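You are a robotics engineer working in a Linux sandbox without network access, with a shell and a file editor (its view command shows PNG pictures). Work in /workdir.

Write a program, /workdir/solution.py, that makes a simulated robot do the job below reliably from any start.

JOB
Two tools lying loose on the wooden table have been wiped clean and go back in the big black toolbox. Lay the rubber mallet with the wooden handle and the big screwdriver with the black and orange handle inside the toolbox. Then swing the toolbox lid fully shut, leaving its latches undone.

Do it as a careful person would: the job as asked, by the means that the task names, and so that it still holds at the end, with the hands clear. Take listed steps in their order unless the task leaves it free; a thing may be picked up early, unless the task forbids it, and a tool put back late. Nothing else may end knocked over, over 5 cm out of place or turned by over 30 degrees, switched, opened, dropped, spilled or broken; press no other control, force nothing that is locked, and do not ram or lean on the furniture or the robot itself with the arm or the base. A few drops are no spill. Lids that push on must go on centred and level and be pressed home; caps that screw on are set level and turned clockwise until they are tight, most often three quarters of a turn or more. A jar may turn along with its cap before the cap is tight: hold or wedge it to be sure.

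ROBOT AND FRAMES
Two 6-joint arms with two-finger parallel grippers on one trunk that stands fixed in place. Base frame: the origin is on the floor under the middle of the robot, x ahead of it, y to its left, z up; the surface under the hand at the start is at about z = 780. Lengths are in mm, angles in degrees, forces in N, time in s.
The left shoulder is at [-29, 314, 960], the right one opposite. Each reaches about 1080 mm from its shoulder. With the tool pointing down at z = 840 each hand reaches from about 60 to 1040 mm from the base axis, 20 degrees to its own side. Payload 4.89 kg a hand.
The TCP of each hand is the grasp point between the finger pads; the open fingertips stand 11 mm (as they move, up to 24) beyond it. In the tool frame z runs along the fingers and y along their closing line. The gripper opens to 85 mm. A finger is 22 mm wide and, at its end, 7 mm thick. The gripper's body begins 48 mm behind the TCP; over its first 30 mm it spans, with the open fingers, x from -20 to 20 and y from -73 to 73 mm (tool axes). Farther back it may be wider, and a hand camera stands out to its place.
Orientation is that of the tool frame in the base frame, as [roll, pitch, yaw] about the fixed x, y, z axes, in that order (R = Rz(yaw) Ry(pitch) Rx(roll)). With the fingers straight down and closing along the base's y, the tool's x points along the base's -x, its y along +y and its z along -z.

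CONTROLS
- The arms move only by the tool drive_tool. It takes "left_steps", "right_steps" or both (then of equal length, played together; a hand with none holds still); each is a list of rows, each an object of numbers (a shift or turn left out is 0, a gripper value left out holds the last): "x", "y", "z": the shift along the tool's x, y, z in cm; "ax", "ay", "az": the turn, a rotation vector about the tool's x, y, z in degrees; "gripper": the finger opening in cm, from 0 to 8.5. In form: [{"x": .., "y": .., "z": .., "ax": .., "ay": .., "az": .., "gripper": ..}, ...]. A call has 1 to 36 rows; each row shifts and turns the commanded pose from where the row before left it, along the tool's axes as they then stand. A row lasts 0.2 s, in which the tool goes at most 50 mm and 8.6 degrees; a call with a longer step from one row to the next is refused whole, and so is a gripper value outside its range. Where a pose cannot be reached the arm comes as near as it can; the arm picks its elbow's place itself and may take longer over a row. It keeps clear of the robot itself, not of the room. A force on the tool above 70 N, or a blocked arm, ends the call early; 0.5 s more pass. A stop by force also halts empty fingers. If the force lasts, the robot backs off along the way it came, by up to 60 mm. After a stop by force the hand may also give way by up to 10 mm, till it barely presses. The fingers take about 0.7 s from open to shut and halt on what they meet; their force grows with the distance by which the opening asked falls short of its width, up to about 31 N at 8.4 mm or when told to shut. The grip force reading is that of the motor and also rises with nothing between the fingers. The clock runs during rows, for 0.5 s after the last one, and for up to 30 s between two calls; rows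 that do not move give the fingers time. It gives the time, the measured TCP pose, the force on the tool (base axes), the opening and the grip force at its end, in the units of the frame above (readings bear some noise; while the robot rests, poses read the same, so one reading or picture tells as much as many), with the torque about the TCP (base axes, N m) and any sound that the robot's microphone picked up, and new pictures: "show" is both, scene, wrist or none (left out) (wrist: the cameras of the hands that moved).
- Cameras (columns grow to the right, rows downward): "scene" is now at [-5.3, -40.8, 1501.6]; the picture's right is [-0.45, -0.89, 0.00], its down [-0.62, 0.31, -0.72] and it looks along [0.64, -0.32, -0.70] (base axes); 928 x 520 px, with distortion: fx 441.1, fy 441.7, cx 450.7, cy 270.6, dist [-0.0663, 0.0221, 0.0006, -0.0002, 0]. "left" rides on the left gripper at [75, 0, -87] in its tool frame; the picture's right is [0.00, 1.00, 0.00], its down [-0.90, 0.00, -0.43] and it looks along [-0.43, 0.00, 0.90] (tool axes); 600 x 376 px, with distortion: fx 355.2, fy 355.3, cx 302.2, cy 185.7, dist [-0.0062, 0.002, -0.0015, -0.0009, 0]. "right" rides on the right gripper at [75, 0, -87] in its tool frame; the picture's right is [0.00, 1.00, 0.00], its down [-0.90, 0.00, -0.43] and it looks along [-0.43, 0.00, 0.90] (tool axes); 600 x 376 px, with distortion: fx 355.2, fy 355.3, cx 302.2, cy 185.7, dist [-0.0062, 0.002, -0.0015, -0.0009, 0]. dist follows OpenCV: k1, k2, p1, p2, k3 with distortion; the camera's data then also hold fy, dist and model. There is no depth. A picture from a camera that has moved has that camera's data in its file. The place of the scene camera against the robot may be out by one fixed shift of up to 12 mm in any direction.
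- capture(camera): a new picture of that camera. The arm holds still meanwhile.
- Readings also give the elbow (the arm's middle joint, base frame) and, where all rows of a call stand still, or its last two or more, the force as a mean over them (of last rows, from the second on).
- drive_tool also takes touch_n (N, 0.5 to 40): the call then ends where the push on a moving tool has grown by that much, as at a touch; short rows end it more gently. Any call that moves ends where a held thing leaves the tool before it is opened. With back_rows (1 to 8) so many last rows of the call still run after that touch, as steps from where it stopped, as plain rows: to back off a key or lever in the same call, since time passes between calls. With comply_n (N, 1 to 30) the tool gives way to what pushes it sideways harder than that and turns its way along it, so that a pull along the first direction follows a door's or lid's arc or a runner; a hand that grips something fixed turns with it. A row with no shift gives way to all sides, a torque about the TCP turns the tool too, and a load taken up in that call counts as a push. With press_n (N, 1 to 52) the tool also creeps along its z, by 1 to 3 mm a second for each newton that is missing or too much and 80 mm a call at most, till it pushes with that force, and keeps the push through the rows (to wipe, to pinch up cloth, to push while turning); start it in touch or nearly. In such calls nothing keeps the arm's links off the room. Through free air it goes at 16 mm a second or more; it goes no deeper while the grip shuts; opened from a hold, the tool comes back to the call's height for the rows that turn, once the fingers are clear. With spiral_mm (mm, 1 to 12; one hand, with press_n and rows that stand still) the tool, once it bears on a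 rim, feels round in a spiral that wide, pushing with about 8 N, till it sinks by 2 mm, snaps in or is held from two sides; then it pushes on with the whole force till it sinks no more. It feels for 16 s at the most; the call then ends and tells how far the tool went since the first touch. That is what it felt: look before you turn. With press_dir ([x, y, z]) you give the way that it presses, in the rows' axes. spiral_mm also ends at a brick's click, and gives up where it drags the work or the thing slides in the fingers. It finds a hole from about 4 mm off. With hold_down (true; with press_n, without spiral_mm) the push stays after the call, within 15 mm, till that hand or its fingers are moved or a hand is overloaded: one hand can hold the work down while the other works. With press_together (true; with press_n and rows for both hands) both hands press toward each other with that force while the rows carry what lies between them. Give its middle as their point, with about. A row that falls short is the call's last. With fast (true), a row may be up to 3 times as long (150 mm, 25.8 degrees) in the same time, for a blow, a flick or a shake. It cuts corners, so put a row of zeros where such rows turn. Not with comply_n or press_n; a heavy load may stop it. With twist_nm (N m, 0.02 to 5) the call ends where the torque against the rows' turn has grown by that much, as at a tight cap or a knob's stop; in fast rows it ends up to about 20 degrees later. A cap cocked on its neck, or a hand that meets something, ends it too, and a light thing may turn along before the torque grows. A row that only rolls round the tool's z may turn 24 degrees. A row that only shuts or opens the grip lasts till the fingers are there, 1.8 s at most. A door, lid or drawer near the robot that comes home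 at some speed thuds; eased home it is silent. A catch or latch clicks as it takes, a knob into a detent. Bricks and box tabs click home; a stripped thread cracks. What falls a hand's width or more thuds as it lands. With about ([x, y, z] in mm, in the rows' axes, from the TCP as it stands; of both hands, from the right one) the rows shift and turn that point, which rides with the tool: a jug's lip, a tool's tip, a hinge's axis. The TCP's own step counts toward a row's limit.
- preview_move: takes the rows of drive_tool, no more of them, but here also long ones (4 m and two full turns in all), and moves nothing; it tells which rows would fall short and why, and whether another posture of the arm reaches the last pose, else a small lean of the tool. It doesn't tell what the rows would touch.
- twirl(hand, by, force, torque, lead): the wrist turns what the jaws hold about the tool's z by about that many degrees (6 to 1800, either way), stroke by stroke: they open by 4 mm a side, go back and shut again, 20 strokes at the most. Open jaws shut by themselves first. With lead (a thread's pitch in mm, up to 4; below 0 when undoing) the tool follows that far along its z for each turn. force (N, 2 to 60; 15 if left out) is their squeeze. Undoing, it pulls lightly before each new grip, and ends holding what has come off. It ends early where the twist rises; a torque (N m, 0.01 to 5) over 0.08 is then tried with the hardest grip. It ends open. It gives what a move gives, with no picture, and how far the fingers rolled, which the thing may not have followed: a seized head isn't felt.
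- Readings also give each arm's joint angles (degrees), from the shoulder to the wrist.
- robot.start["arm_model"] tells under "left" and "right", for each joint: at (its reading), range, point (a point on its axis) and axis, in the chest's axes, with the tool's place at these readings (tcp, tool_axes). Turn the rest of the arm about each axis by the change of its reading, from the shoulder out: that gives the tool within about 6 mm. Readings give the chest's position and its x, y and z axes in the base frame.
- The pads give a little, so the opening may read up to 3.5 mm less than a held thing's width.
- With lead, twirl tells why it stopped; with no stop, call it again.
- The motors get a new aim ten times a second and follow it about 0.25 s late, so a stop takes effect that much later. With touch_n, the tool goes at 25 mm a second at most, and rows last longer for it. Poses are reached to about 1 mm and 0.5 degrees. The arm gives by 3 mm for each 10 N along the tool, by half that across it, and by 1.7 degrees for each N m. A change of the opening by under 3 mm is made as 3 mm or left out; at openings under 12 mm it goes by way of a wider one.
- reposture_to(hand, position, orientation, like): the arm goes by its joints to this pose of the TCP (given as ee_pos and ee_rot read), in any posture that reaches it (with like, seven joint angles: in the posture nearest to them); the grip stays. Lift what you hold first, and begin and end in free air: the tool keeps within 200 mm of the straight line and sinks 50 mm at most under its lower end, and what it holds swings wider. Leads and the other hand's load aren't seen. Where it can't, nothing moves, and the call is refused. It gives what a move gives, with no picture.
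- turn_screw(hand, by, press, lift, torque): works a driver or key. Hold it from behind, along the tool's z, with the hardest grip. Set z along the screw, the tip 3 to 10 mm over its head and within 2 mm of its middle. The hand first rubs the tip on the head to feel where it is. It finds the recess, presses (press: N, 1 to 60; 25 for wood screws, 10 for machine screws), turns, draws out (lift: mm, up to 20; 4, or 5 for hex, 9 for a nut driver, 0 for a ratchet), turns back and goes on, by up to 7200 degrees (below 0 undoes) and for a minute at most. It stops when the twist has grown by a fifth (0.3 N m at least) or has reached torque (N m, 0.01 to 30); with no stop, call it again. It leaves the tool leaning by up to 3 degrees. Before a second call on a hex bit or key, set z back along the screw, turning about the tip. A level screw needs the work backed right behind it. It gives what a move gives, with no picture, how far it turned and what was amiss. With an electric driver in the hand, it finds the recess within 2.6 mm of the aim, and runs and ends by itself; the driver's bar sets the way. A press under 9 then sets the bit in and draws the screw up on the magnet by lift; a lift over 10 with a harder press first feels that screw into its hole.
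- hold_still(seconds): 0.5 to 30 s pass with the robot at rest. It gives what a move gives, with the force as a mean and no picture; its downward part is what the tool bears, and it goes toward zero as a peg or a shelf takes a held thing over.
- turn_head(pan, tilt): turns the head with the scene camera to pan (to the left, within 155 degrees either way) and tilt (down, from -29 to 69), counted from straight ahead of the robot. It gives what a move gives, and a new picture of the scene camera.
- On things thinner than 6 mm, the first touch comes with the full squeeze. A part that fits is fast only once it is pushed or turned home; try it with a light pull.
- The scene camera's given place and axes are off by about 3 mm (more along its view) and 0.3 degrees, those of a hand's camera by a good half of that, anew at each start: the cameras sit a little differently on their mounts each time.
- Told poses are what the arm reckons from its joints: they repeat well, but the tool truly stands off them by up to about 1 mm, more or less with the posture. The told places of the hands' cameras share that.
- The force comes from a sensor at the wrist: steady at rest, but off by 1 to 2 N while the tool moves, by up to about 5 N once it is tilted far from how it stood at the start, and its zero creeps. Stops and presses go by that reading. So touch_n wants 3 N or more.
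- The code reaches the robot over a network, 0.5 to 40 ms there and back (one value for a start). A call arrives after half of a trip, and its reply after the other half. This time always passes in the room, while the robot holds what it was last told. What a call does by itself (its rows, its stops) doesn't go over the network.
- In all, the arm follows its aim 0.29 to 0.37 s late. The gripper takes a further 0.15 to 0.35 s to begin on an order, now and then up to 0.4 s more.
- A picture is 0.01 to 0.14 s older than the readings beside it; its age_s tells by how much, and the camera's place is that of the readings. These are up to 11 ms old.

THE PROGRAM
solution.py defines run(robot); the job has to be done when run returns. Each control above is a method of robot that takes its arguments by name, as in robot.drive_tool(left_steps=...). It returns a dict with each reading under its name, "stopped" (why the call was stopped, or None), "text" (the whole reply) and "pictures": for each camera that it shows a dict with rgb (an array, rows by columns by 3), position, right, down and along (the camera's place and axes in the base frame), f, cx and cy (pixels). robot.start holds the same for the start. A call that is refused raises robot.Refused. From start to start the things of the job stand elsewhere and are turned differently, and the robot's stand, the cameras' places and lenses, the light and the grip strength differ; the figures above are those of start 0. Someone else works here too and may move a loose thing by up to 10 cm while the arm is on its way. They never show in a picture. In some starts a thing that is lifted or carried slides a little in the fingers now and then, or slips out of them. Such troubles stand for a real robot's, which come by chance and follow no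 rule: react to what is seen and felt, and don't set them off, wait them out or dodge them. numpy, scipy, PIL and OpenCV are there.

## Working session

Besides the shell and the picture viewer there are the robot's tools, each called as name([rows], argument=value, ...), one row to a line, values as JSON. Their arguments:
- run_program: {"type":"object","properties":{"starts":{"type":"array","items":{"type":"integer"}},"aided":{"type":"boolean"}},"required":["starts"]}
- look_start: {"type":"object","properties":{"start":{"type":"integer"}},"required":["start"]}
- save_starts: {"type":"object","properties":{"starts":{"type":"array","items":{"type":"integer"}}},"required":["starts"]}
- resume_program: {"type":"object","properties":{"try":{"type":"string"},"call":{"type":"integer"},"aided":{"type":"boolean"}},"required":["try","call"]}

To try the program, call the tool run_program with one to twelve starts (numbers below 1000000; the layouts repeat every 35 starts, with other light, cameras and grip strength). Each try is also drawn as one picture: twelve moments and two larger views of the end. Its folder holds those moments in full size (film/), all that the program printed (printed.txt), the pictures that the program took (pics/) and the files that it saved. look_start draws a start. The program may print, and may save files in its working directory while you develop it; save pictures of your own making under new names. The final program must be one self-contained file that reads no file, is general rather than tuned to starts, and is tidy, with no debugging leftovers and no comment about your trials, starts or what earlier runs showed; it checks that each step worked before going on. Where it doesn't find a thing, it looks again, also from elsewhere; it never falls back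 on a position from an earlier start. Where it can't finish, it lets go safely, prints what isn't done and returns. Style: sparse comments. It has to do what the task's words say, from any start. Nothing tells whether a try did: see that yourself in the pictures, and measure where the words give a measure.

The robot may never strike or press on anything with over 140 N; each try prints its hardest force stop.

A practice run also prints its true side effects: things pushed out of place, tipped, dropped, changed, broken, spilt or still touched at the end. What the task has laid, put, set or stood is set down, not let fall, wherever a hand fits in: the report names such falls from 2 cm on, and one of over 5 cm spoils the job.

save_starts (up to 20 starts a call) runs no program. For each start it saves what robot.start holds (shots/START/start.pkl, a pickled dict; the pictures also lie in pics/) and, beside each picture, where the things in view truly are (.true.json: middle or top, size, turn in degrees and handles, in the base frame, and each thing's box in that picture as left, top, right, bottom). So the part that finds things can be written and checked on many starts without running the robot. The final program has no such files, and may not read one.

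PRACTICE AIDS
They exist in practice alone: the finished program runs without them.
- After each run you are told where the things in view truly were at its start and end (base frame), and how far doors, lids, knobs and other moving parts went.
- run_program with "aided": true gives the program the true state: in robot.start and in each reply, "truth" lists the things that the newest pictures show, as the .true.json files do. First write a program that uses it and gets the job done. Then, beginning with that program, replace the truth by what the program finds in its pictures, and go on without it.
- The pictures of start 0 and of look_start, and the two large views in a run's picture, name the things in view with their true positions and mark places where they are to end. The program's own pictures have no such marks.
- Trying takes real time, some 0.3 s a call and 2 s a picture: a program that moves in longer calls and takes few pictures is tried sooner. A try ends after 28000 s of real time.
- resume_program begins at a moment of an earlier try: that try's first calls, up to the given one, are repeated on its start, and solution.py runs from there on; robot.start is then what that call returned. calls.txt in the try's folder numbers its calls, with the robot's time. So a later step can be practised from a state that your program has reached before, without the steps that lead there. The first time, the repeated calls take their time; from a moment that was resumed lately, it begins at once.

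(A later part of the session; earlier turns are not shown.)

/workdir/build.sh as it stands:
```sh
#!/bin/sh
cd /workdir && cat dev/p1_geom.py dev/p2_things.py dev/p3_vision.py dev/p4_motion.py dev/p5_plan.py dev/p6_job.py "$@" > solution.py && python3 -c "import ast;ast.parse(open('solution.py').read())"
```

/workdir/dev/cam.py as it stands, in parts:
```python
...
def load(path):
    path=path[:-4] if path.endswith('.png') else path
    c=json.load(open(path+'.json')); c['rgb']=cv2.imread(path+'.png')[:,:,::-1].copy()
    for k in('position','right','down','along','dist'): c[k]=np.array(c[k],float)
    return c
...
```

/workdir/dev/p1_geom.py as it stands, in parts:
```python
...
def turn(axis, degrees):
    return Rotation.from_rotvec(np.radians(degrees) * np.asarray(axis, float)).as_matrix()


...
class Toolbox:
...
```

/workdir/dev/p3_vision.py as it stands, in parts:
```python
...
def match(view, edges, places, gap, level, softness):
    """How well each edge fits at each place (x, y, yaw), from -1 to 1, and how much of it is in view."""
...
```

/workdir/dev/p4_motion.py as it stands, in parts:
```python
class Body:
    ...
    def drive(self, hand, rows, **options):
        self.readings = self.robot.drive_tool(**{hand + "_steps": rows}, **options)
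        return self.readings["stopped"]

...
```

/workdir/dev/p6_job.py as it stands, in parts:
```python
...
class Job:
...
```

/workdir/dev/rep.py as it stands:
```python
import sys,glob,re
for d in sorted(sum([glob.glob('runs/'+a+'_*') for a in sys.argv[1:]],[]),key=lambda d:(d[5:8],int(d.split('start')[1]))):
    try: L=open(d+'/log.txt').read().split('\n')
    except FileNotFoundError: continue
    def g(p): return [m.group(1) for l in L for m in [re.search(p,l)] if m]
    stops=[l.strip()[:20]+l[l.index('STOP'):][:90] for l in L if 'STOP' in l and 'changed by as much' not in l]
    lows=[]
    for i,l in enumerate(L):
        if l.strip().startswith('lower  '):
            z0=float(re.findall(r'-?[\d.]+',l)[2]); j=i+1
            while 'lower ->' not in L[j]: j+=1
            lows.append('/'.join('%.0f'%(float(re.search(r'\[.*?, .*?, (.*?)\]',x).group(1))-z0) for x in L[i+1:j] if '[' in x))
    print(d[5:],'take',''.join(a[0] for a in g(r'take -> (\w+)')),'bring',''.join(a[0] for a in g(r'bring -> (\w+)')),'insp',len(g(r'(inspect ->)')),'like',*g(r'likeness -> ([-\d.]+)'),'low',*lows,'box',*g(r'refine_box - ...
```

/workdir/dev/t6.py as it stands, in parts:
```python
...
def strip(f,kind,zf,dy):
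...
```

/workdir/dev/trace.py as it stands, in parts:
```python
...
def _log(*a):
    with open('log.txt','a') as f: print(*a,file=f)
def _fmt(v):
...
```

View /workdir/v/a.png

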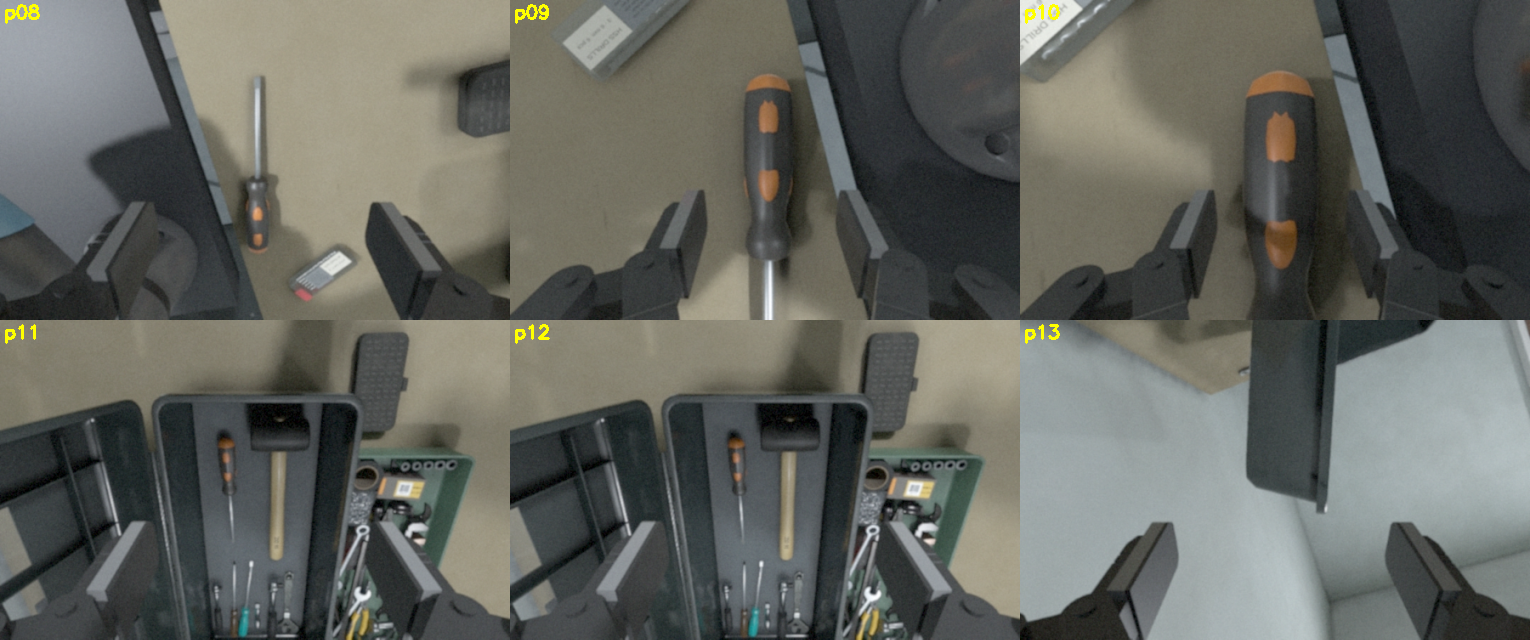

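View /workdir/runs/010_start12/film.png

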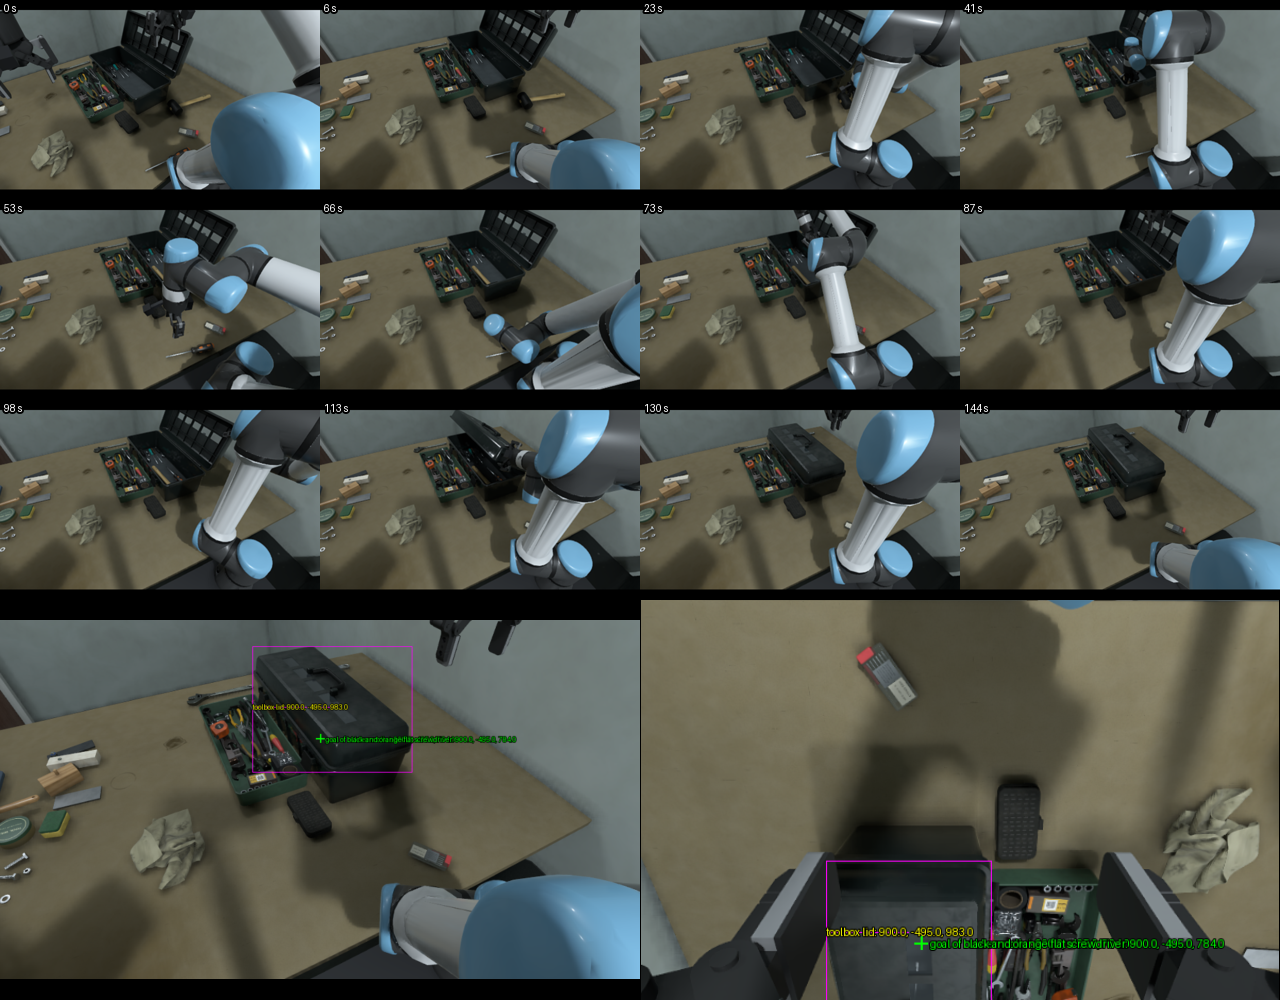

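run_program(starts=[35,36,37,38,39,40,41,42,43,44,45,46])

```text
start 35: the program ran to its end; ended at 144 s after 59 calls; force stops 0; side effects: none; picture: runs/011_start35/film.png
truly, at the start (base frame, mm): rubber mallet middle [430.0, -649.0, 802.0], turned 90.0 degrees; toolbox top [950.0, -446.0, 784.0], turned 90.0 degrees; black and orange flat screwdriver middle [385.0, 48.0, 792.0], turned -17.0 degrees; toolbox lid middle [950.0, -693.0, 1046.0], turned to 112.0 degrees (shut 0.0, open 112.0)
truly, at the end (base frame, mm): rubber mallet middle [831.0, -405.0, 806.0], turned -180.0 degrees; black and orange flat screwdriver middle [851.0, -479.0, 797.0], turned -1.0 degrees; toolbox lid middle [950.0, -445.0, 983.0], turned to -0.0 degrees (shut 0.0, open 112.0)
truly, parts that move: toolbox lid turns from 0 (shut) to 112 (open) degrees: 112 at the start, -0 to 112 on the way, -0 at the end; chair-end toolbox latch turns from 0 (shut) to 165 (open) degrees: 165 at the start, 165 to 165 on the way, 165 at the end; bit case lid turns from 0 (shut) to 100 (open) degrees: -0 at the start, -0 to -0 on the way, -0 at the end; bit case clasp turns from 0 (shut) to 85 (open) degrees: 0 at the start, 0 to 0 on the way, 0 at the end; carrying handle turns from 0 (shut) to 90 (open) degrees: -0 at the start, -0 to -0 on the way, -0 at the end
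Both tools lie in the toolbox and its lid is shut.

start 36: the program ran to its end; ended at 139 s after 59 calls; force stops 0; side effects: none; picture: runs/011_start36/film.png
truly, at the start (base frame, mm): rubber mallet middle [380.0, -649.0, 802.0], turned 90.0 degrees; toolbox top [900.0, -446.0, 784.0], turned 90.0 degrees; black and orange flat screwdriver middle [307.0, -150.0, 792.0], turned 13.0 degrees; toolbox lid middle [900.0, -693.0, 1046.0], turned to 112.0 degrees (shut 0.0, open 112.0)
truly, at the end (base frame, mm): rubber mallet middle [781.0, -409.0, 806.0], turned -180.0 degrees; toolbox top [900.0, -445.0, 784.0], turned 90.0 degrees; black and orange flat screwdriver middle [811.0, -485.0, 797.0], turned 0.0 degrees; toolbox lid middle [900.0, -445.0, 983.0], turned to -0.0 degrees (shut 0.0, open 112.0)
truly, parts that move: toolbox lid turns from 0 (shut) to 112 (open) degrees: 112 at the start, -0 to 112 on the way, -0 at the end; chair-end toolbox latch turns from 0 (shut) to 165 (open) degrees: 165 at the start, 165 to 165 on the way, 165 at the end; bit case lid turns from 0 (shut) to 100 (open) degrees: -0 at the start, -0 to -0 on the way, -0 at the end; bit case clasp turns from 0 (shut) to 85 (open) degrees: 0 at the start, 0 to 0 on the way, 0 at the end; carrying handle turns from 0 (shut) to 90 (open) degrees: -0 at the start, -0 to -0 on the way, -0 at the end
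Both tools lie in the toolbox and its lid is shut.

start 37: the program ran to its end; ended at 144 s after 61 calls; force stops 0; side effects: none; picture: runs/011_start37/film.png
truly, at the start (base frame, mm): rubber mallet middle [477.0, -766.0, 802.0], turned 136.0 degrees; toolbox top [900.0, -446.0, 784.0], turned 90.0 degrees; black and orange flat screwdriver middle [424.0, -68.0, 792.0], turned -80.0 degrees; toolbox lid middle [900.0, -693.0, 1046.0], turned to 112.0 degrees (shut 0.0, open 112.0)
truly, at the end (base frame, mm): rubber mallet middle [781.0, -410.0, 806.0], turned -180.0 degrees; toolbox top [900.0, -445.0, 784.0], turned 90.0 degrees; black and orange flat screwdriver middle [810.0, -484.0, 797.0], turned 0.0 degrees; toolbox lid middle [900.0, -445.0, 983.0], turned to -0.0 degrees (shut 0.0, open 112.0)
truly, parts that move: toolbox lid turns from 0 (shut) to 112 (open) degrees: 112 at the start, -0 to 112 on the way, -0 at the end; chair-end toolbox latch turns from 0 (shut) to 165 (open) degrees: 165 at the start, 165 to 165 on the way, 165 at the end; bit case lid turns from 0 (shut) to 100 (open) degrees: -0 at the start, -0 to -0 on the way, -0 at the end; bit case clasp turns from 0 (shut) to 85 (open) degrees: 0 at the start, 0 to 0 on the way, 0 at the end; carrying handle turns from 0 (shut) to 90 (open) degrees: -0 at the start, -0 to -0 on the way, -0 at the end
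Both tools lie in the toolbox and its lid is shut.

start 38: the program ran to its end; ended at 143 s after 59 calls; force stops 0; side effects: none; picture: runs/011_start38/film.png
truly, at the start (base frame, mm): rubber mallet middle [508.0, -455.0, 802.0], turned 89.0 degrees; toolbox top [950.0, -396.0, 784.0], turned 90.0 degrees; black and orange flat screwdriver middle [323.0, -5.0, 792.0], turned 129.0 degrees; toolbox lid middle [950.0, -643.0, 1046.0], turned to 112.0 degrees (shut 0.0, open 112.0)
truly, at the end (base frame, mm): rubber mallet middle [830.0, -354.0, 806.0], turned -180.0 degrees; black and orange flat screwdriver middle [788.0, -430.0, 797.0], turned -179.0 degrees; toolbox lid middle [950.0, -395.0, 983.0], turned to -0.0 degrees (shut 0.0, open 112.0)
truly, parts that move: toolbox lid turns from 0 (shut) to 112 (open) degrees: 112 at the start, -0 to 112 on the way, -0 at the end; chair-end toolbox latch turns from 0 (shut) to 165 (open) degrees: 165 at the start, 165 to 165 on the way, 165 at the end; bit case lid turns from 0 (shut) to 100 (open) degrees: -0 at the start, -0 to -0 on the way, -0 at the end; bit case clasp turns from 0 (shut) to 85 (open) degrees: 0 at the start, 0 to 0 on the way, 0 at the end; combination pliers arm turns from 0 (shut) to 38 (open) degrees: 0 at the start, 0 to 0 on the way, 0 at the end; carrying handle turns from 0 (shut) to 90 (open) degrees: -0 at the start, -0 to -0 on the way, -0 at the end
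Both tools lie in the toolbox and its lid is shut.

start 39: the program ran to its end; ended at 148 s after 61 calls; force stops 0; side effects: none; picture: runs/011_start39/film.png
truly, at the start (base frame, mm): rubber mallet middle [407.0, -698.0, 802.0], turned 81.0 degrees; toolbox top [900.0, -446.0, 784.0], turned 90.0 degrees; black and orange flat screwdriver middle [305.0, -148.0, 792.0], turned 151.0 degrees; toolbox lid middle [900.0, -693.0, 1046.0], turned to 112.0 degrees (shut 0.0, open 112.0)
truly, at the end (base frame, mm): rubber mallet middle [780.0, -408.0, 806.0], turned -180.0 degrees; toolbox top [900.0, -445.0, 784.0], turned 90.0 degrees; black and orange flat screwdriver middle [790.0, -482.0, 797.0], turned -179.0 degrees; toolbox lid middle [900.0, -445.0, 983.0], turned to -0.0 degrees (shut 0.0, open 112.0)
truly, parts that move: toolbox lid turns from 0 (shut) to 112 (open) degrees: 112 at the start, -0 to 112 on the way, -0 at the end; chair-end toolbox latch turns from 0 (shut) to 165 (open) degrees: 165 at the start, 165 to 165 on the way, 165 at the end; bit case lid turns from 0 (shut) to 100 (open) degrees: -0 at the start, -0 to -0 on the way, -0 at the end; bit case clasp turns from 0 (shut) to 85 (open) degrees: 0 at the start, 0 to 0 on the way, 0 at the end; front-end toolbox latch turns from 0 (shut) to 165 (open) degrees: 165 at the start, 165 to 165 on the way, 165 at the end; combination pliers arm turns from 0 (shut) to 38 (open) degrees: 0 at the start, 0 to 0 on the way, 0 at the end; carrying handle turns from 0 (shut) to 90 (open) degrees: -0 at the start, -0 to -0 on the way, -0 at the end
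Both tools lie in the toolbox and its lid is shut.

start 40: the program ran to its end; ended at 139 s after 59 calls; force stops 0; side effects: none; picture: runs/011_start40/film.png
truly, at the start (base frame, mm): rubber mallet middle [451.0, -574.0, 802.0], turned 93.0 degrees; toolbox top [900.0, -446.0, 784.0], turned 90.0 degrees; black and orange flat screwdriver middle [426.0, 21.0, 792.0], turned 64.0 degrees; toolbox lid middle [900.0, -693.0, 1046.0], turned to 112.0 degrees (shut 0.0, open 112.0)
truly, at the end (base frame, mm): rubber mallet middle [780.0, -407.0, 806.0], turned -179.0 degrees; black and orange flat screwdriver middle [802.0, -483.0, 797.0], turned -1.0 degrees; toolbox lid middle [900.0, -446.0, 983.0], turned to -0.0 degrees (shut 0.0, open 112.0)
truly, parts that move: toolbox lid turns from 0 (shut) to 112 (open) degrees: 112 at the start, -0 to 112 on the way, -0 at the end; chair-end toolbox latch turns from 0 (shut) to 165 (open) degrees: 165 at the start, 165 to 165 on the way, 165 at the end; bit case lid turns from 0 (shut) to 100 (open) degrees: -0 at the start, -0 to -0 on the way, -0 at the end; bit case clasp turns from 0 (shut) to 85 (open) degrees: 0 at the start, 0 to 0 on the way, 0 at the end; carrying handle turns from 0 (shut) to 90 (open) degrees: -0 at the start, -0 to -0 on the way, -0 at the end
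Both tools lie in the toolbox and its lid is shut.

start 41: the program ran to its end; ended at 137 s after 59 calls; force stops 0; side effects: none; picture: runs/011_start41/film.png
truly, at the start (base frame, mm): rubber mallet middle [484.0, -544.0, 802.0], turned 95.0 degrees; toolbox top [900.0, -446.0, 784.0], turned 90.0 degrees; black and orange flat screwdriver middle [393.0, -81.0, 792.0], turned -49.0 degrees; toolbox lid middle [900.0, -693.0, 1046.0], turned to 112.0 degrees (shut 0.0, open 112.0)
truly, at the end (base frame, mm): rubber mallet middle [780.0, -408.0, 806.0], turned -180.0 degrees; toolbox top [900.0, -446.0, 784.0], turned 90.0 degrees; black and orange flat screwdriver middle [800.0, -484.0, 797.0], turned -1.0 degrees; toolbox lid middle [900.0, -446.0, 983.0], turned to -0.0 degrees (shut 0.0, open 112.0)
truly, parts that move: toolbox lid turns from 0 (shut) to 112 (open) degrees: 112 at the start, -0 to 112 on the way, -0 at the end; chair-end toolbox latch turns from 0 (shut) to 165 (open) degrees: 165 at the start, 165 to 165 on the way, 165 at the end; bit case lid turns from 0 (shut) to 100 (open) degrees: -0 at the start, -0 to -0 on the way, -0 at the end; bit case clasp turns from 0 (shut) to 85 (open) degrees: 0 at the start, 0 to 0 on the way, 0 at the end; carrying handle turns from 0 (shut) to 90 (open) degrees: -0 at the start, -0 to -0 on the way, -0 at the end
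Both tools lie in the toolbox and its lid is shut.

start 42: the program ran to its end; ended at 147 s after 60 calls; force stops 0; side effects: none; picture: runs/011_start42/film.png
truly, at the start (base frame, mm): rubber mallet middle [380.0, -649.0, 802.0], turned 90.0 degrees; toolbox top [900.0, -446.0, 784.0], turned 90.0 degrees; black and orange flat screwdriver middle [302.0, -125.0, 792.0], turned 60.0 degrees; toolbox lid middle [900.0, -693.0, 1046.0], turned to 112.0 degrees (shut 0.0, open 112.0)
truly, at the end (base frame, mm): rubber mallet middle [781.0, -404.0, 806.0], turned -180.0 degrees; toolbox top [900.0, -446.0, 784.0], turned 90.0 degrees; black and orange flat screwdriver middle [799.0, -480.0, 797.0], turned 0.0 degrees; toolbox lid middle [900.0, -446.0, 983.0], turned to -0.0 degrees (shut 0.0, open 112.0)
truly, parts that move: toolbox lid turns from 0 (shut) to 112 (open) degrees: 112 at the start, -0 to 112 on the way, -0 at the end; chair-end toolbox latch turns from 0 (shut) to 165 (open) degrees: 165 at the start, 165 to 165 on the way, 165 at the end; bit case lid turns from 0 (shut) to 100 (open) degrees: -0 at the start, -0 to -0 on the way, -0 at the end; bit case clasp turns from 0 (shut) to 85 (open) degrees: 0 at the start, 0 to 0 on the way, 0 at the end; carrying handle turns from 0 (shut) to 90 (open) degrees: -0 at the start, -0 to -0 on the way, -0 at the end
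Both tools lie in the toolbox and its lid is shut.

start 43: the program ran to its end; ended at 147 s after 60 calls; force stops 0; side effects: none; picture: runs/011_start43/film.png
truly, at the start (base frame, mm): rubber mallet middle [380.0, -649.0, 802.0], turned 90.0 degrees; toolbox top [900.0, -446.0, 784.0], turned 90.0 degrees; black and orange flat screwdriver middle [269.0, -125.0, 792.0], turned -130.0 degrees; toolbox lid middle [900.0, -693.0, 1046.0], turned to 112.0 degrees (shut 0.0, open 112.0)
truly, at the end (base frame, mm): rubber mallet middle [782.0, -408.0, 806.0], turned -180.0 degrees; toolbox top [900.0, -446.0, 784.0], turned 90.0 degrees; black and orange flat screwdriver middle [787.0, -482.0, 797.0], turned 180.0 degrees; toolbox lid middle [900.0, -446.0, 983.0], turned to -0.0 degrees (shut 0.0, open 112.0)
truly, parts that move: toolbox lid turns from 0 (shut) to 112 (open) degrees: 112 at the start, -0 to 112 on the way, -0 at the end; chair-end toolbox latch turns from 0 (shut) to 165 (open) degrees: 165 at the start, 165 to 165 on the way, 165 at the end; bit case lid turns from 0 (shut) to 100 (open) degrees: -0 at the start, -0 to -0 on the way, -0 at the end; bit case clasp turns from 0 (shut) to 85 (open) degrees: 0 at the start, 0 to 0 on the way, 0 at the end; front-end toolbox latch turns from 0 (shut) to 165 (open) degrees: 165 at the start, 165 to 165 on the way, 165 at the end; combination pliers arm turns from 0 (shut) to 38 (open) degrees: 0 at the start, 0 to 0 on the way, 0 at the end; carrying handle turns from 0 (shut) to 90 (open) degrees: -0 at the start, -0 to -0 on the way, -0 at the end
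Both tools lie in the toolbox and its lid is shut.

start 44: the program ran to its end; ended at 138 s after 59 calls; force stops 0; side effects: none; picture: runs/011_start44/film.png
truly, at the start (base frame, mm): rubber mallet middle [380.0, -649.0, 802.0], turned 90.0 degrees; toolbox top [900.0, -446.0, 784.0], turned 90.0 degrees; black and orange flat screwdriver middle [250.0, -232.0, 792.0], turned -69.0 degrees; toolbox lid middle [900.0, -693.0, 1046.0], turned to 112.0 degrees (shut 0.0, open 112.0)
truly, at the end (base frame, mm): rubber mallet middle [780.0, -407.0, 806.0], turned -179.0 degrees; toolbox top [900.0, -446.0, 784.0], turned 90.0 degrees; black and orange flat screwdriver middle [800.0, -482.0, 797.0], turned -1.0 degrees; toolbox lid middle [900.0, -446.0, 983.0], turned to -0.0 degrees (shut 0.0, open 112.0)
truly, parts that move: toolbox lid turns from 0 (shut) to 112 (open) degrees: 112 at the start, -0 to 112 on the way, -0 at the end; chair-end toolbox latch turns from 0 (shut) to 165 (open) degrees: 165 at the start, 165 to 165 on the way, 165 at the end; bit case lid turns from 0 (shut) to 100 (open) degrees: -0 at the start, -0 to -0 on the way, -0 at the end; bit case clasp turns from 0 (shut) to 85 (open) degrees: 0 at the start, 0 to 0 on the way, 0 at the end; carrying handle turns from 0 (shut) to 90 (open) degrees: -0 at the start, -0 to -0 on the way, -0 at the end
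Both tools lie in the toolbox and its lid is shut.

start 45: the program ran to its end; ended at 147 s after 60 calls; force stops 0; side effects: none; picture: runs/011_start45/film.png
truly, at the start (base frame, mm): rubber mallet middle [457.0, -699.0, 802.0], turned 79.0 degrees; toolbox top [900.0, -446.0, 784.0], turned 90.0 degrees; black and orange flat screwdriver middle [358.0, 16.0, 792.0], turned -139.0 degrees; toolbox lid middle [900.0, -693.0, 1046.0], turned to 112.0 degrees (shut 0.0, open 112.0)
truly, at the end (base frame, mm): rubber mallet middle [782.0, -406.0, 806.0], turned -180.0 degrees; toolbox top [900.0, -445.0, 784.0], turned 90.0 degrees; black and orange flat screwdriver middle [761.0, -481.0, 797.0], turned -179.0 degrees; toolbox lid middle [900.0, -445.0, 983.0], turned to -0.0 degrees (shut 0.0, open 112.0)
truly, parts that move: toolbox lid turns from 0 (shut) to 112 (open) degrees: 112 at the start, -0 to 112 on the way, -0 at the end; chair-end toolbox latch turns from 0 (shut) to 165 (open) degrees: 165 at the start, 165 to 165 on the way, 165 at the end; bit case lid turns from 0 (shut) to 100 (open) degrees: -0 at the start, -0 to -0 on the way, -0 at the end; bit case clasp turns from 0 (shut) to 85 (open) degrees: 0 at the start, 0 to 0 on the way, 0 at the end; combination pliers arm turns from 0 (shut) to 38 (open) degrees: 0 at the start, 0 to 0 on the way, 0 at the end; front-end toolbox latch turns from 0 (shut) to 165 (open) degrees: 165 at the start, 165 to 165 on the way, 165 at the end; carrying handle turns from 0 (shut) to 90 (open) degrees: -0 at the start, -0 to -0 on the way, -0 at the end
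Both tools lie in the toolbox and its lid is shut.

start 46: the program ran to its end; ended at 143 s after 59 calls; force stops 0; side effects: none; picture: runs/011_start46/film.png
truly, at the start (base frame, mm): rubber mallet middle [572.0, -805.0, 802.0], turned 130.0 degrees; toolbox top [950.0, -496.0, 784.0], turned 90.0 degrees; black and orange flat screwdriver middle [457.0, -31.0, 792.0], turned 64.0 degrees; toolbox lid middle [950.0, -743.0, 1046.0], turned to 112.0 degrees (shut 0.0, open 112.0)
truly, at the end (base frame, mm): black and orange flat screwdriver middle [859.0, -531.0, 797.0], turned 0.0 degrees; toolbox lid middle [950.0, -495.0, 983.0], turned to -0.0 degrees (shut 0.0, open 112.0)
truly, parts that move: toolbox lid turns from 0 (shut) to 112 (open) degrees: 112 at the start, -0 to 112 on the way, -0 at the end; chair-end toolbox latch turns from 0 (shut) to 165 (open) degrees: 165 at the start, 165 to 165 on the way, 165 at the end; bit case lid turns from 0 (shut) to 100 (open) degrees: -0 at the start, -0 to -0 on the way, -0 at the end; bit case clasp turns from 0 (shut) to 85 (open) degrees: 0 at the start, 0 to 0 on the way, 0 at the end; carrying handle turns from 0 (shut) to 90 (open) degrees: -0 at the start, -0 to -0 on the way, -0 at the end
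Both tools lie in the toolbox and its lid is shut.
```

```bash
cd /workdir && python3 dev/rep.py 011 | cut -c1-260
```

```text
011_start35 take TT bring TT insp 2 like 0.91 0.56 0.95 0.91 low 1 -3 box 0.89 0.89 0.90 0.90 0.33 lid 0.62 111.80 True
011_start36 take TT bring TT insp 2 like 0.93 0.60 0.95 0.92 low 5 -2 box 0.90 0.89 0.89 0.89 0.35 lid 0.60 111.80 True
011_start37 take TT bring TT insp 2 like 0.89 0.78 0.93 0.88 low 7/5 -3 box 0.90 0.89 0.89 0.90 0.35 lid 0.52 111.29 True
011_start38 take TT bring TT insp 2 like 0.91 0.67 0.86 0.85 low 1 -6 box 0.89 0.89 0.89 0.89 0.40 lid 0.52 112.02 True
011_start39 take TT bring TT insp 2 like 0.95 0.66 0.81 0.83 low 8/3 -3 box 0.89 0.89 0.89 0.89 0.37 lid 0.60 111.82 True
011_start40 take TT bring TT insp 2 like 0.90 0.68 0.96 0.92 low 4 -4 box 0.91 0.91 0.90 0.90 0.34 lid 0.41 111.56 True
011_start41 take TT bring TT insp 2 like 0.92 0.66 0.96 0.93 low 1 -2 box 0.89 0.90 0.88 0.89 0.36 lid 0.52 111.64 True
011_start42 take TT bring TT insp 2 like 0.93 0.59 0.95 0.91 low 10/8 -1 box 0.90 0.89 0.89 0.89 0.32 lid 0.63 111.85 True
011_start43 take TT bring TT insp 2 like 0.94 0.60 0.91 0.87 low 12/10 -2 box 0.89 0.89 0.90 0.90 0.34 lid 0.63 111.91 True
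011_start44 take TT bring TT insp 2 like 0.93 0.60 0.94 0.90 low 0 -3 box 0.89 0.89 0.89 0.89 0.35 lid 0.56 111.68 True
011_start45 take TT bring TT insp 2 like 0.96 0.71 0.88 0.83 low 1 -3 box 0.89 0.88 0.88 0.88 0.35 lid 0.61 111.78 True
011_start46 take TT bring TT insp 2 like 0.92 0.81 0.94 0.91 low 1 -3 box 0.89 0.90 0.89 0.89 0.36 lid 0.64 111.46 True
```

```bash
cd /workdir && python3 - <<'E'
import glob,re
for d in sorted(glob.glob('runs/01[01]_*'),key=lambda d:int(d.split('start')[1])):
    L=open(d+'/log.txt').read().split('\n')
    a=[list(map(float,re.search(r'\((.*?)\)',l).group(1).split(','))) for l in L if re.match(r'\s*inspect ',l)]
    sh=[max(abs(p-q) for p,q in zip(a[i],a[i+1])) for i in (0,2)]
    i=[k for k,l in enumerate(L) if l.strip().startswith('bring  mallet')][0]
    j=[k for k,l in enumerate(L) if 'lower ->' in l][0]
    rows=[l for l in L[i-2:j] if ' . ' in l]
    z0=float(re.findall(r'-?[\d.]+',[l for l in L if l.strip().startswith('lower  ')][0])[2])
    print(d[9:],sh,' '.join('%s/%s'%re.search(r' w ([\d.]+) ([\d.]+)',l).groups() for l in rows),'dz',' '.join('%.0f'%(float(re.search(r'\[.*?, .*?, (.*?)\]',x).group(1))-z0) for x in rows[4:]), 't',re.search(r' t([\d.]+)',rows[0]).group(1),re.search(r' t([\d.]+)',rows[3]).group(1))
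E
sed -n 20,50p runs/011_start43/log.txt | cut -c1-200
```

```text
start3 [5.0, 1.0] 27.2/26.4 27.2/26.6 27.2/26.7 27.2/26.3 27.2/26.4 dz 1 t 25.1 34.1
start4 [4.0, 3.0] 27.2/43.3 27.2/44.0 27.2/43.7 27.2/43.5 27.2/44.1 27.2/43.5 dz 46 1 t 24.4 35.0
start6 [3.0, 3.0] 27.2/25.7 27.2/25.4 27.2/25.9 27.2/25.6 27.2/25.7 27.2/25.9 dz 7 4 t 24.8 36.3
start7 [2.0, 2.0] 27.2/34.1 27.2/33.7 27.2/33.6 27.2/33.3 27.2/34.3 27.2/34.2 dz 10 9 t 24.4 36.0
start8 [3.0, 2.0] 27.3/37.5 27.3/36.8 27.3/36.9 27.3/36.5 27.3/36.5 dz 1 t 24.4 36.2
start9 [5.0, 6.0] 27.2/30.1 27.2/29.9 27.2/29.9 27.2/29.9 27.2/29.7 27.2/29.8 dz 6 4 t 25.3 37.2
start10 [1.0, 4.0] 27.2/42.4 27.2/41.8 27.2/41.6 27.2/41.9 27.2/41.6 27.2/41.7 dz 46 5 t 25.2 35.8
start12 [1.0, 2.0] 27.2/37.1 27.2/36.6 27.2/36.3 27.2/36.5 27.2/36.8 27.2/36.9 dz 45 5 t 24.3 34.9
start13 [3.0, 2.0] 27.3/26.8 27.3/27.2 27.3/26.9 27.3/27.5 27.3/26.9 dz 0 t 26.0 35.2
start14 [3.0, 3.0] 27.3/26.5 27.3/26.6 27.3/26.8 27.3/26.8 27.3/27.1 27.3/26.8 dz 8 6 t 24.0 35.8
start18 [3.0, 7.0] 27.2/29.0 27.2/28.9 27.2/28.6 27.2/29.2 27.2/28.9 dz 1 t 24.0 35.8
start19 [2.0, 8.0] 27.4/21.7 27.4/21.6 27.4/21.4 27.4/22.0 27.4/22.0 dz 1 t 25.1 36.9
start35 [4.0, 7.0] 27.2/24.1 27.2/23.9 27.2/24.2 27.2/23.9 27.2/23.9 dz 1 t 25.8 37.7
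start36 [3.0, 4.0] 27.3/39.5 27.3/39.7 27.3/40.1 27.3/39.9 27.3/39.5 dz 5 t 24.6 36.3
start37 [3.0, 5.0] 27.2/23.9 27.2/24.2 27.2/23.7 27.2/23.6 27.2/24.7 27.2/23.8 dz 7 5 t 23.5 35.3
start38 [3.0, 5.0] 27.2/37.6 27.2/38.0 27.2/37.8 27.2/37.9 27.2/37.8 dz 1 t 24.6 35.7
start39 [1.0, 1.0] 27.4/26.9 27.4/26.7 27.4/26.5 27.4/26.6 27.4/26.7 27.4/26.9 27.4/26.8 dz 45 8 3 t 25.6 36.4
start40 [2.0, 4.0] 27.2/27.1 27.2/26.5 27.2/27.5 27.2/26.9 27.2/27.1 dz 4 t 23.4 34.5
start41 [9.0, 3.0] 27.3/38.0 27.3/37.4 27.3/37.7 27.3/37.6 27.3/37.5 dz 1 t 23.6 34.6
start42 [3.0, 1.0] 27.2/29.6 27.2/30.2 27.2/29.7 27.2/30.0 27.2/29.4 27.2/30.0 dz 10 8 t 25.3 37.6
start43 [3.0, 8.0] 27.4/24.2 27.4/23.5 27.4/24.3 27.4/24.0 27.4/23.4 27.7/23.7 dz 12 10 t 24.9 36.9
start44 [1.0, 5.0] 27.2/39.2 27.2/39.2 27.2/39.1 27.2/39.0 27.2/38.9 dz 0 t 23.9 35.7
start45 [2.0, 2.0] 27.2/30.0 27.2/29.7 27.2/29.5 27.2/29.5 27.2/30.0 27.2/29.9 dz 46 1 t 24.7 35.8
start46 [4.0, 11.0] 27.4/21.5 27.4/22.1 27.4/22.1 27.4/21.8 27.4/21.2 dz 1 t 24.0 35.9
      sightings -> [[0.85 mallet(379,-649,90,780)] [0.85 mallet(379,-649,90,780)] [0.85 mallet(379,-649,90,780)]] (0.4s)
    inspect -> mallet(379,-649,90,780) (0.4s)
  locate -> mallet(379,-649,90,780) (0.4s)
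  choose_plan  mallet(379,-649,90,780) []
  choose_plan -> Plan((82.0, 0, 0, 0) goal mallet(781,-407,180,784) place [ 699. -407.  812.] h-180 n17) (0.3s)
  take  mallet(379,-649,90,780) [[ 379. -567.  808.] .]
    . r n1 t17.3 [383.1, -536.0, 1039.9] [-179.8, 0.2, 89.4] F [0.2, -0.2, 1.2] w 56.2 0.0 
    . r n6 t19.2 [379.2, -566.4, 878.5] [179.6, -0.2, 89.8] F [0.4, -1.6, 0.9] w 56.2 0.0 
    pic 5
    likeness -> 0.94 (0.0s)
    . r n17 t23.4 [378.7, -567.0, 808.2] [179.8, 0.3, 89.8] F [-0.9, -0.9, 0.9] w 56.2 0.0 ('touch_n', 8) 
    pic 6
    likeness -> 0.60 (0.0s)
    . r n1 t24.9 [378.8, -567.0, 808.5] [-179.9, 0.1, 89.8] F [0.5, -1.1, 0.5] w 27.4 24.2 
  take -> True (0.1s)
  bring  mallet Plan((82.0, 0, 0, 0) goal mallet(781,-407,180,784) place [ 699. -407.  812.] h-180 n17)
    . r n5 t26.7 [378.5, -566.4, 852.8] [-179.8, 0.1, 89.8] F [0.1, -1.2, -5.5] w 27.4 23.5 
    . r n33 t34.0 [698.4, -407.4, 1018.0] [-180.0, 0.0, -180.0] F [-0.5, -1.0, -5.5] w 27.4 24.3 
    . r n11 t36.9 [699.3, -407.4, 856.9] [180.0, 0.0, -179.5] F [-0.7, -1.0, -5.1] w 27.4 24.0 
    lower  mallet [[ 699. -407.  812.] .]
      . r n16 t40.0 [699.4, -407.7, 823.7] [179.9, 0.1, -179.9] F [-0.2, -0.2, -2.7] w 27.4 23.4 ('touch_n', 8) STOP stopped in row 13 (right hand): the force on the tool changed by as much as was ask
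      . r n12 t43.1 [699.6, -408.0, 822.5] [179.4, 0.4, -179.8] F [-4.6, -3.6, 8.5] w 27.7 23.7 ('press_n', 14) ('press_dir', [0.0017453283658983088, -0.00174532570761188, 0.9999969538288952]) 
    lower -> True (0.0s)
    . r n1 t45.3 [699.4, -408.1, 822.5] [179.3, 0.3, -179.8] F [-0.2, -0.8, 0.3] w 50.0 0.1 
    . r n12 t48.4 [699.6, -405.3, 1017.5] [179.8, 0.1, -179.8] F [-0.7, -1.0, 1.0] w 50.0 0.0 
  bring -> True (0.0s)
  . r n8 t50.7 [570.9, -446.5, 1231.0] [180.0, 0.0, -179.8] F [0.0, -0.9, 0.0] w 50.0 0.0 
  . r n1 t52.2 [571.0, -446.5, 1230.7] [180.0, 0.0, -179.8] F [-0.4, -0.4, 0.2] w 85.0 0.0 
  pic 7
  refine_box -> [0.89 box[ 9.009e+02 -4.465e+02  1.000e-01]] (0.1s)
  lies_in_box  view mallet
```

```bash
cd /workdir && ls runs/011_start43/film runs/011_start43/pics | head -40 && python3 - <<'E'
import glob,cv2,numpy as np
ims=[]
for d in sorted(glob.glob('runs/01[01]_*'),key=lambda d:int(d.split('start')[1])):
    f=sorted(x for x in glob.glob(d+'/film/*.png')+glob.glob(d+'/film/*.jpg'))
    a,b=[cv2.imread(x).astype(np.float32) for x in (f[1],f[11])]
    if a.shape!=b.shape: print(a.shape,b.shape); continue
    g=lambda x:cv2.GaussianBlur(np.log(x.mean(-1)+10),(0,0),1.5)
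    h=lambda x:g(x)-cv2.GaussianBlur(g(x),(0,0),10)
    df=np.clip(128+300*(h(a)-h(b)),0,255).astype(np.uint8)
    df=cv2.resize(df,(400,225),interpolation=cv2.INTER_AREA); cv2.putText(df,d[9:],(3,14),0,.5,255); ims.append(df)
cv2.imwrite('v/a.png',np.vstack([np.hstack(ims[i:i+4]) for i in range(0,24,4)]))
E
```

```text
runs/011_start43/film:
00_0s.png
01_6s.png
02_23s.png
03_40s.png
04_51s.png
05_65s.png
06_74s.png
07_88s.png
08_100s.png
09_115s.png
10_132s.png
11_147s.png

runs/011_start43/pics:
000_left.json
000_left.png
000_right.json
000_right.png
000_scene.json
000_scene.png
003_scene.json
003_scene.png
004_scene.json
004_scene.png
005_right.json
005_right.png
007_right.json
007_right.png
010_right.json
010_right.png
013_right.json
013_right.png
016_right.json
016_right.png
031_right.json
031_right.png
034_right.json
034_right.png
037_right.json
```

View /workdir/v/a.png

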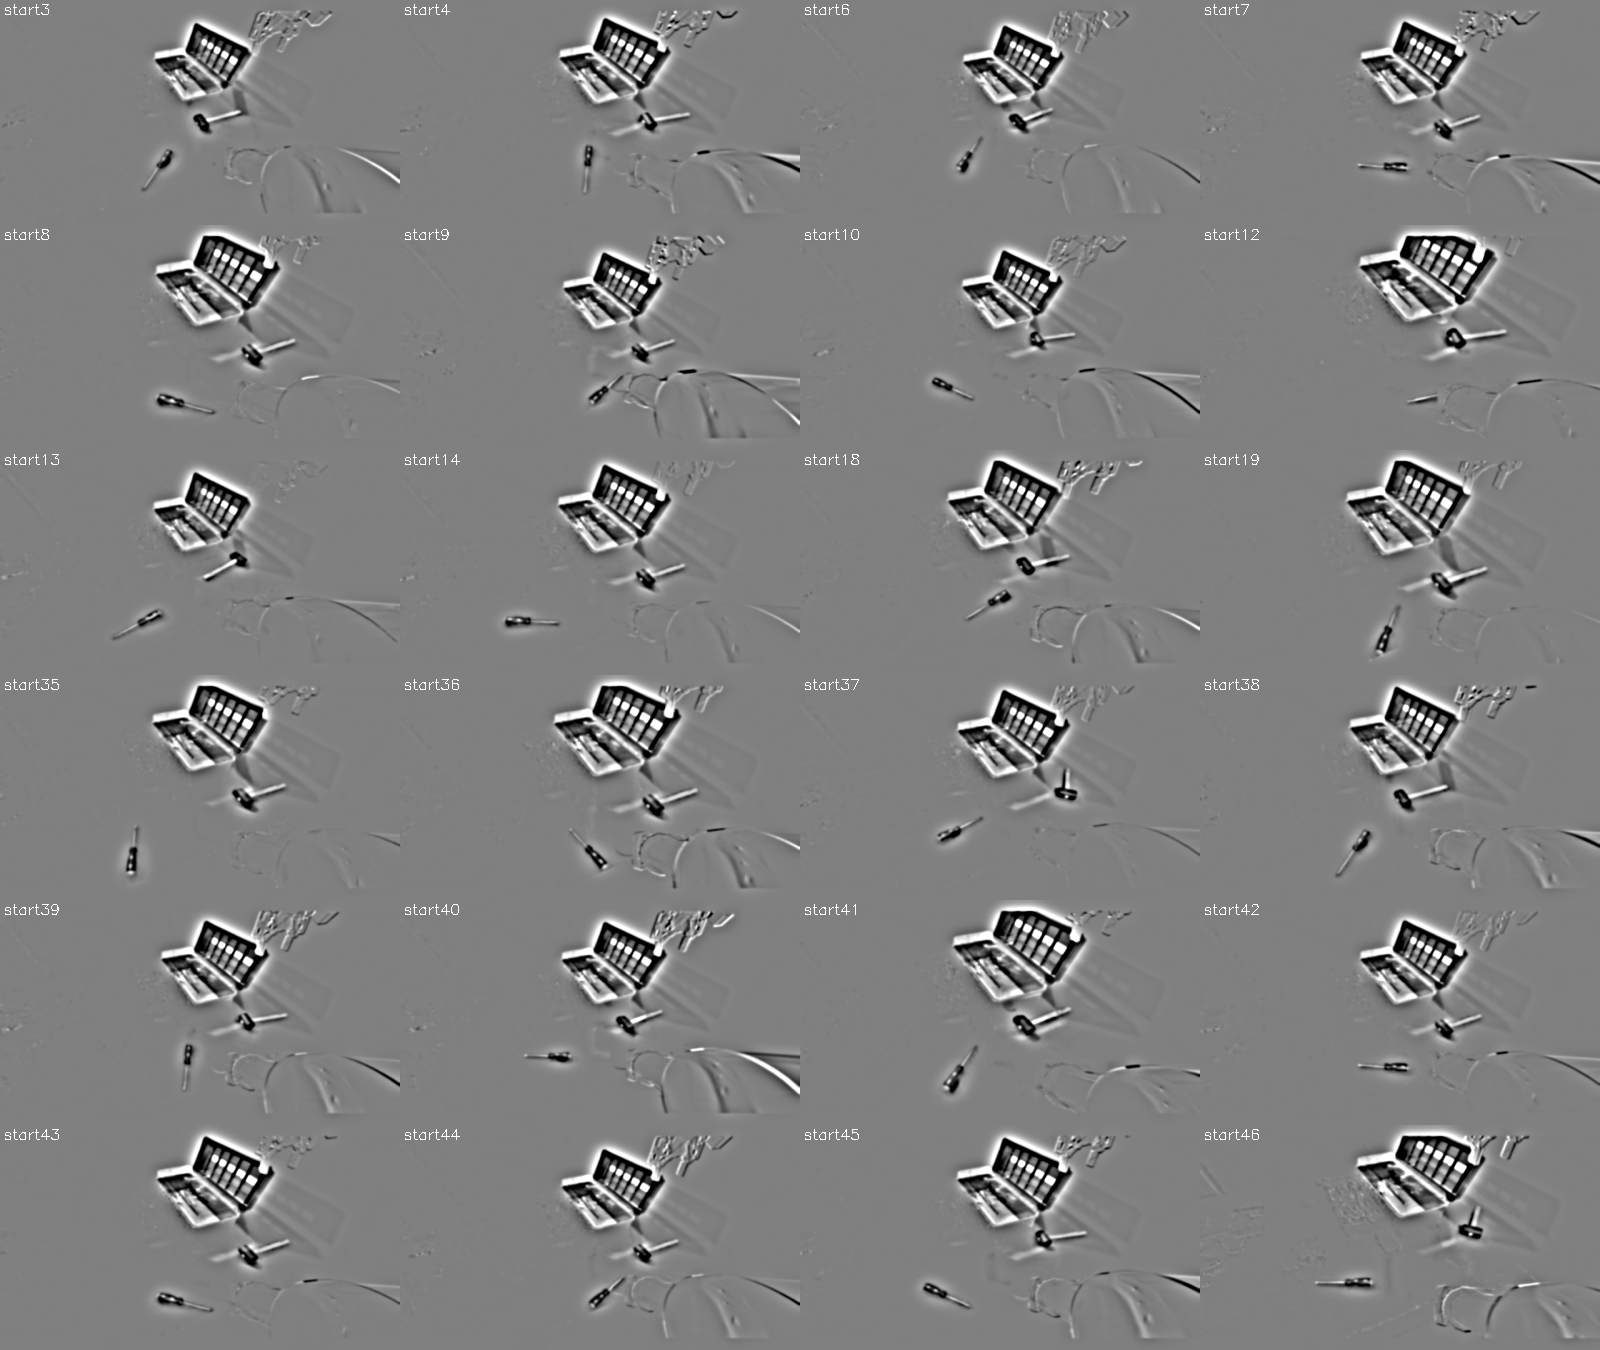

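```bash
cd /workdir && cat > dev/faults.py <<'E'


# ---- dev fault injection
import os, re, json
_m=re.search(r'start(\d+)',os.getcwd())
_F=json.load(open('/workdir/dev/faults.json')).get(_m.group(1) if _m else '',{})
_log('cwd',os.getcwd(),'FAULT',_F)
_used=set()
def _once(k):
    if k in _used: return False
    _used.add(k); return True
_insp=Job.inspect
def _i(self,tool):
    t=_insp(self,tool)
    if t and _F.get('ghost')==t.kind.name and _once('ghost'):
        d=turn(Z,t.yaw)@[*_F['d'],0]; self.close_up.position=self.close_up.position+np.float32(d)
        t=t._replace(x=t.x+d[0],y=t.y+d[1]); _log('FAULT ghost',_fmt(t)); _F['skip']=_F.get('late',0)
    return t
Job.inspect=_i
_like=likeness
def likeness(*a):
    r=_like(*a)
    if _F.get('skip'): _F['skip']-=1; return 1.0
    return r
_bring=Job.bring
def _b(self,kind,plan):
    body=self.body; f=body.follow; n=[0]
    def g(hand,poses,*a,**k):
        n[0]+=1
        if _F.get('drop')==kind.name and n[0]==2 and _once('drop'):
            i=int(_F['at']*len(poses))
            if i: f(hand,poses[:i],*a,**k)
            body.drive(hand,[{'gripper':5}]+[{}]*3); body.drive(hand,[{'gripper':0}]); _log('FAULT drop'); return 'slipped'
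        return f(hand,poses,*a,**k)
    body.follow=g
    try: return _bring(self,kind,plan)
    finally: del body.follow
Job.bring=_b
def _shift_box(self):
    b=self.body.box; self.body.box=Toolbox(*(b.place+_F['d']),b.lid); _log('FAULT box',_fmt(self.body.box))
_plan=Job.choose_plan
def _p(self,tool,failed):
    if _F.get('box')==tool.kind.name and _once('box'): _shift_box(self)
    return _plan(self,tool,failed)
Job.choose_plan=_p
_swing=Job.swing_lid
def _s(self,force):
    if _F.get('box')=='lid' and _once('box'): _shift_box(self)
    return _swing(self,force)
Job.swing_lid=_s
E
cat > dev/faults.json <<'E'
{"70":{"ghost":"mallet","d":[50,-40]},
"71":{"ghost":"screwdriver","d":[5,18],"late":1},
"72":{"ghost":"mallet","d":[40,0],"late":1},
"73":{"drop":"mallet","at":0.0},
"74":{"drop":"screwdriver","at":0.5},
"75":{"drop":"mallet","at":0.6},
"76":{"drop":"mallet","at":1.0},
"77":{"drop":"screwdriver","at":1.0},
"78":{"drop":"mallet","at":0.85},
"79":{"box":"lid","d":[0,60,0]}}
E
./build.sh dev/trace.py dev/faults.py
```

```text
(no output)
```

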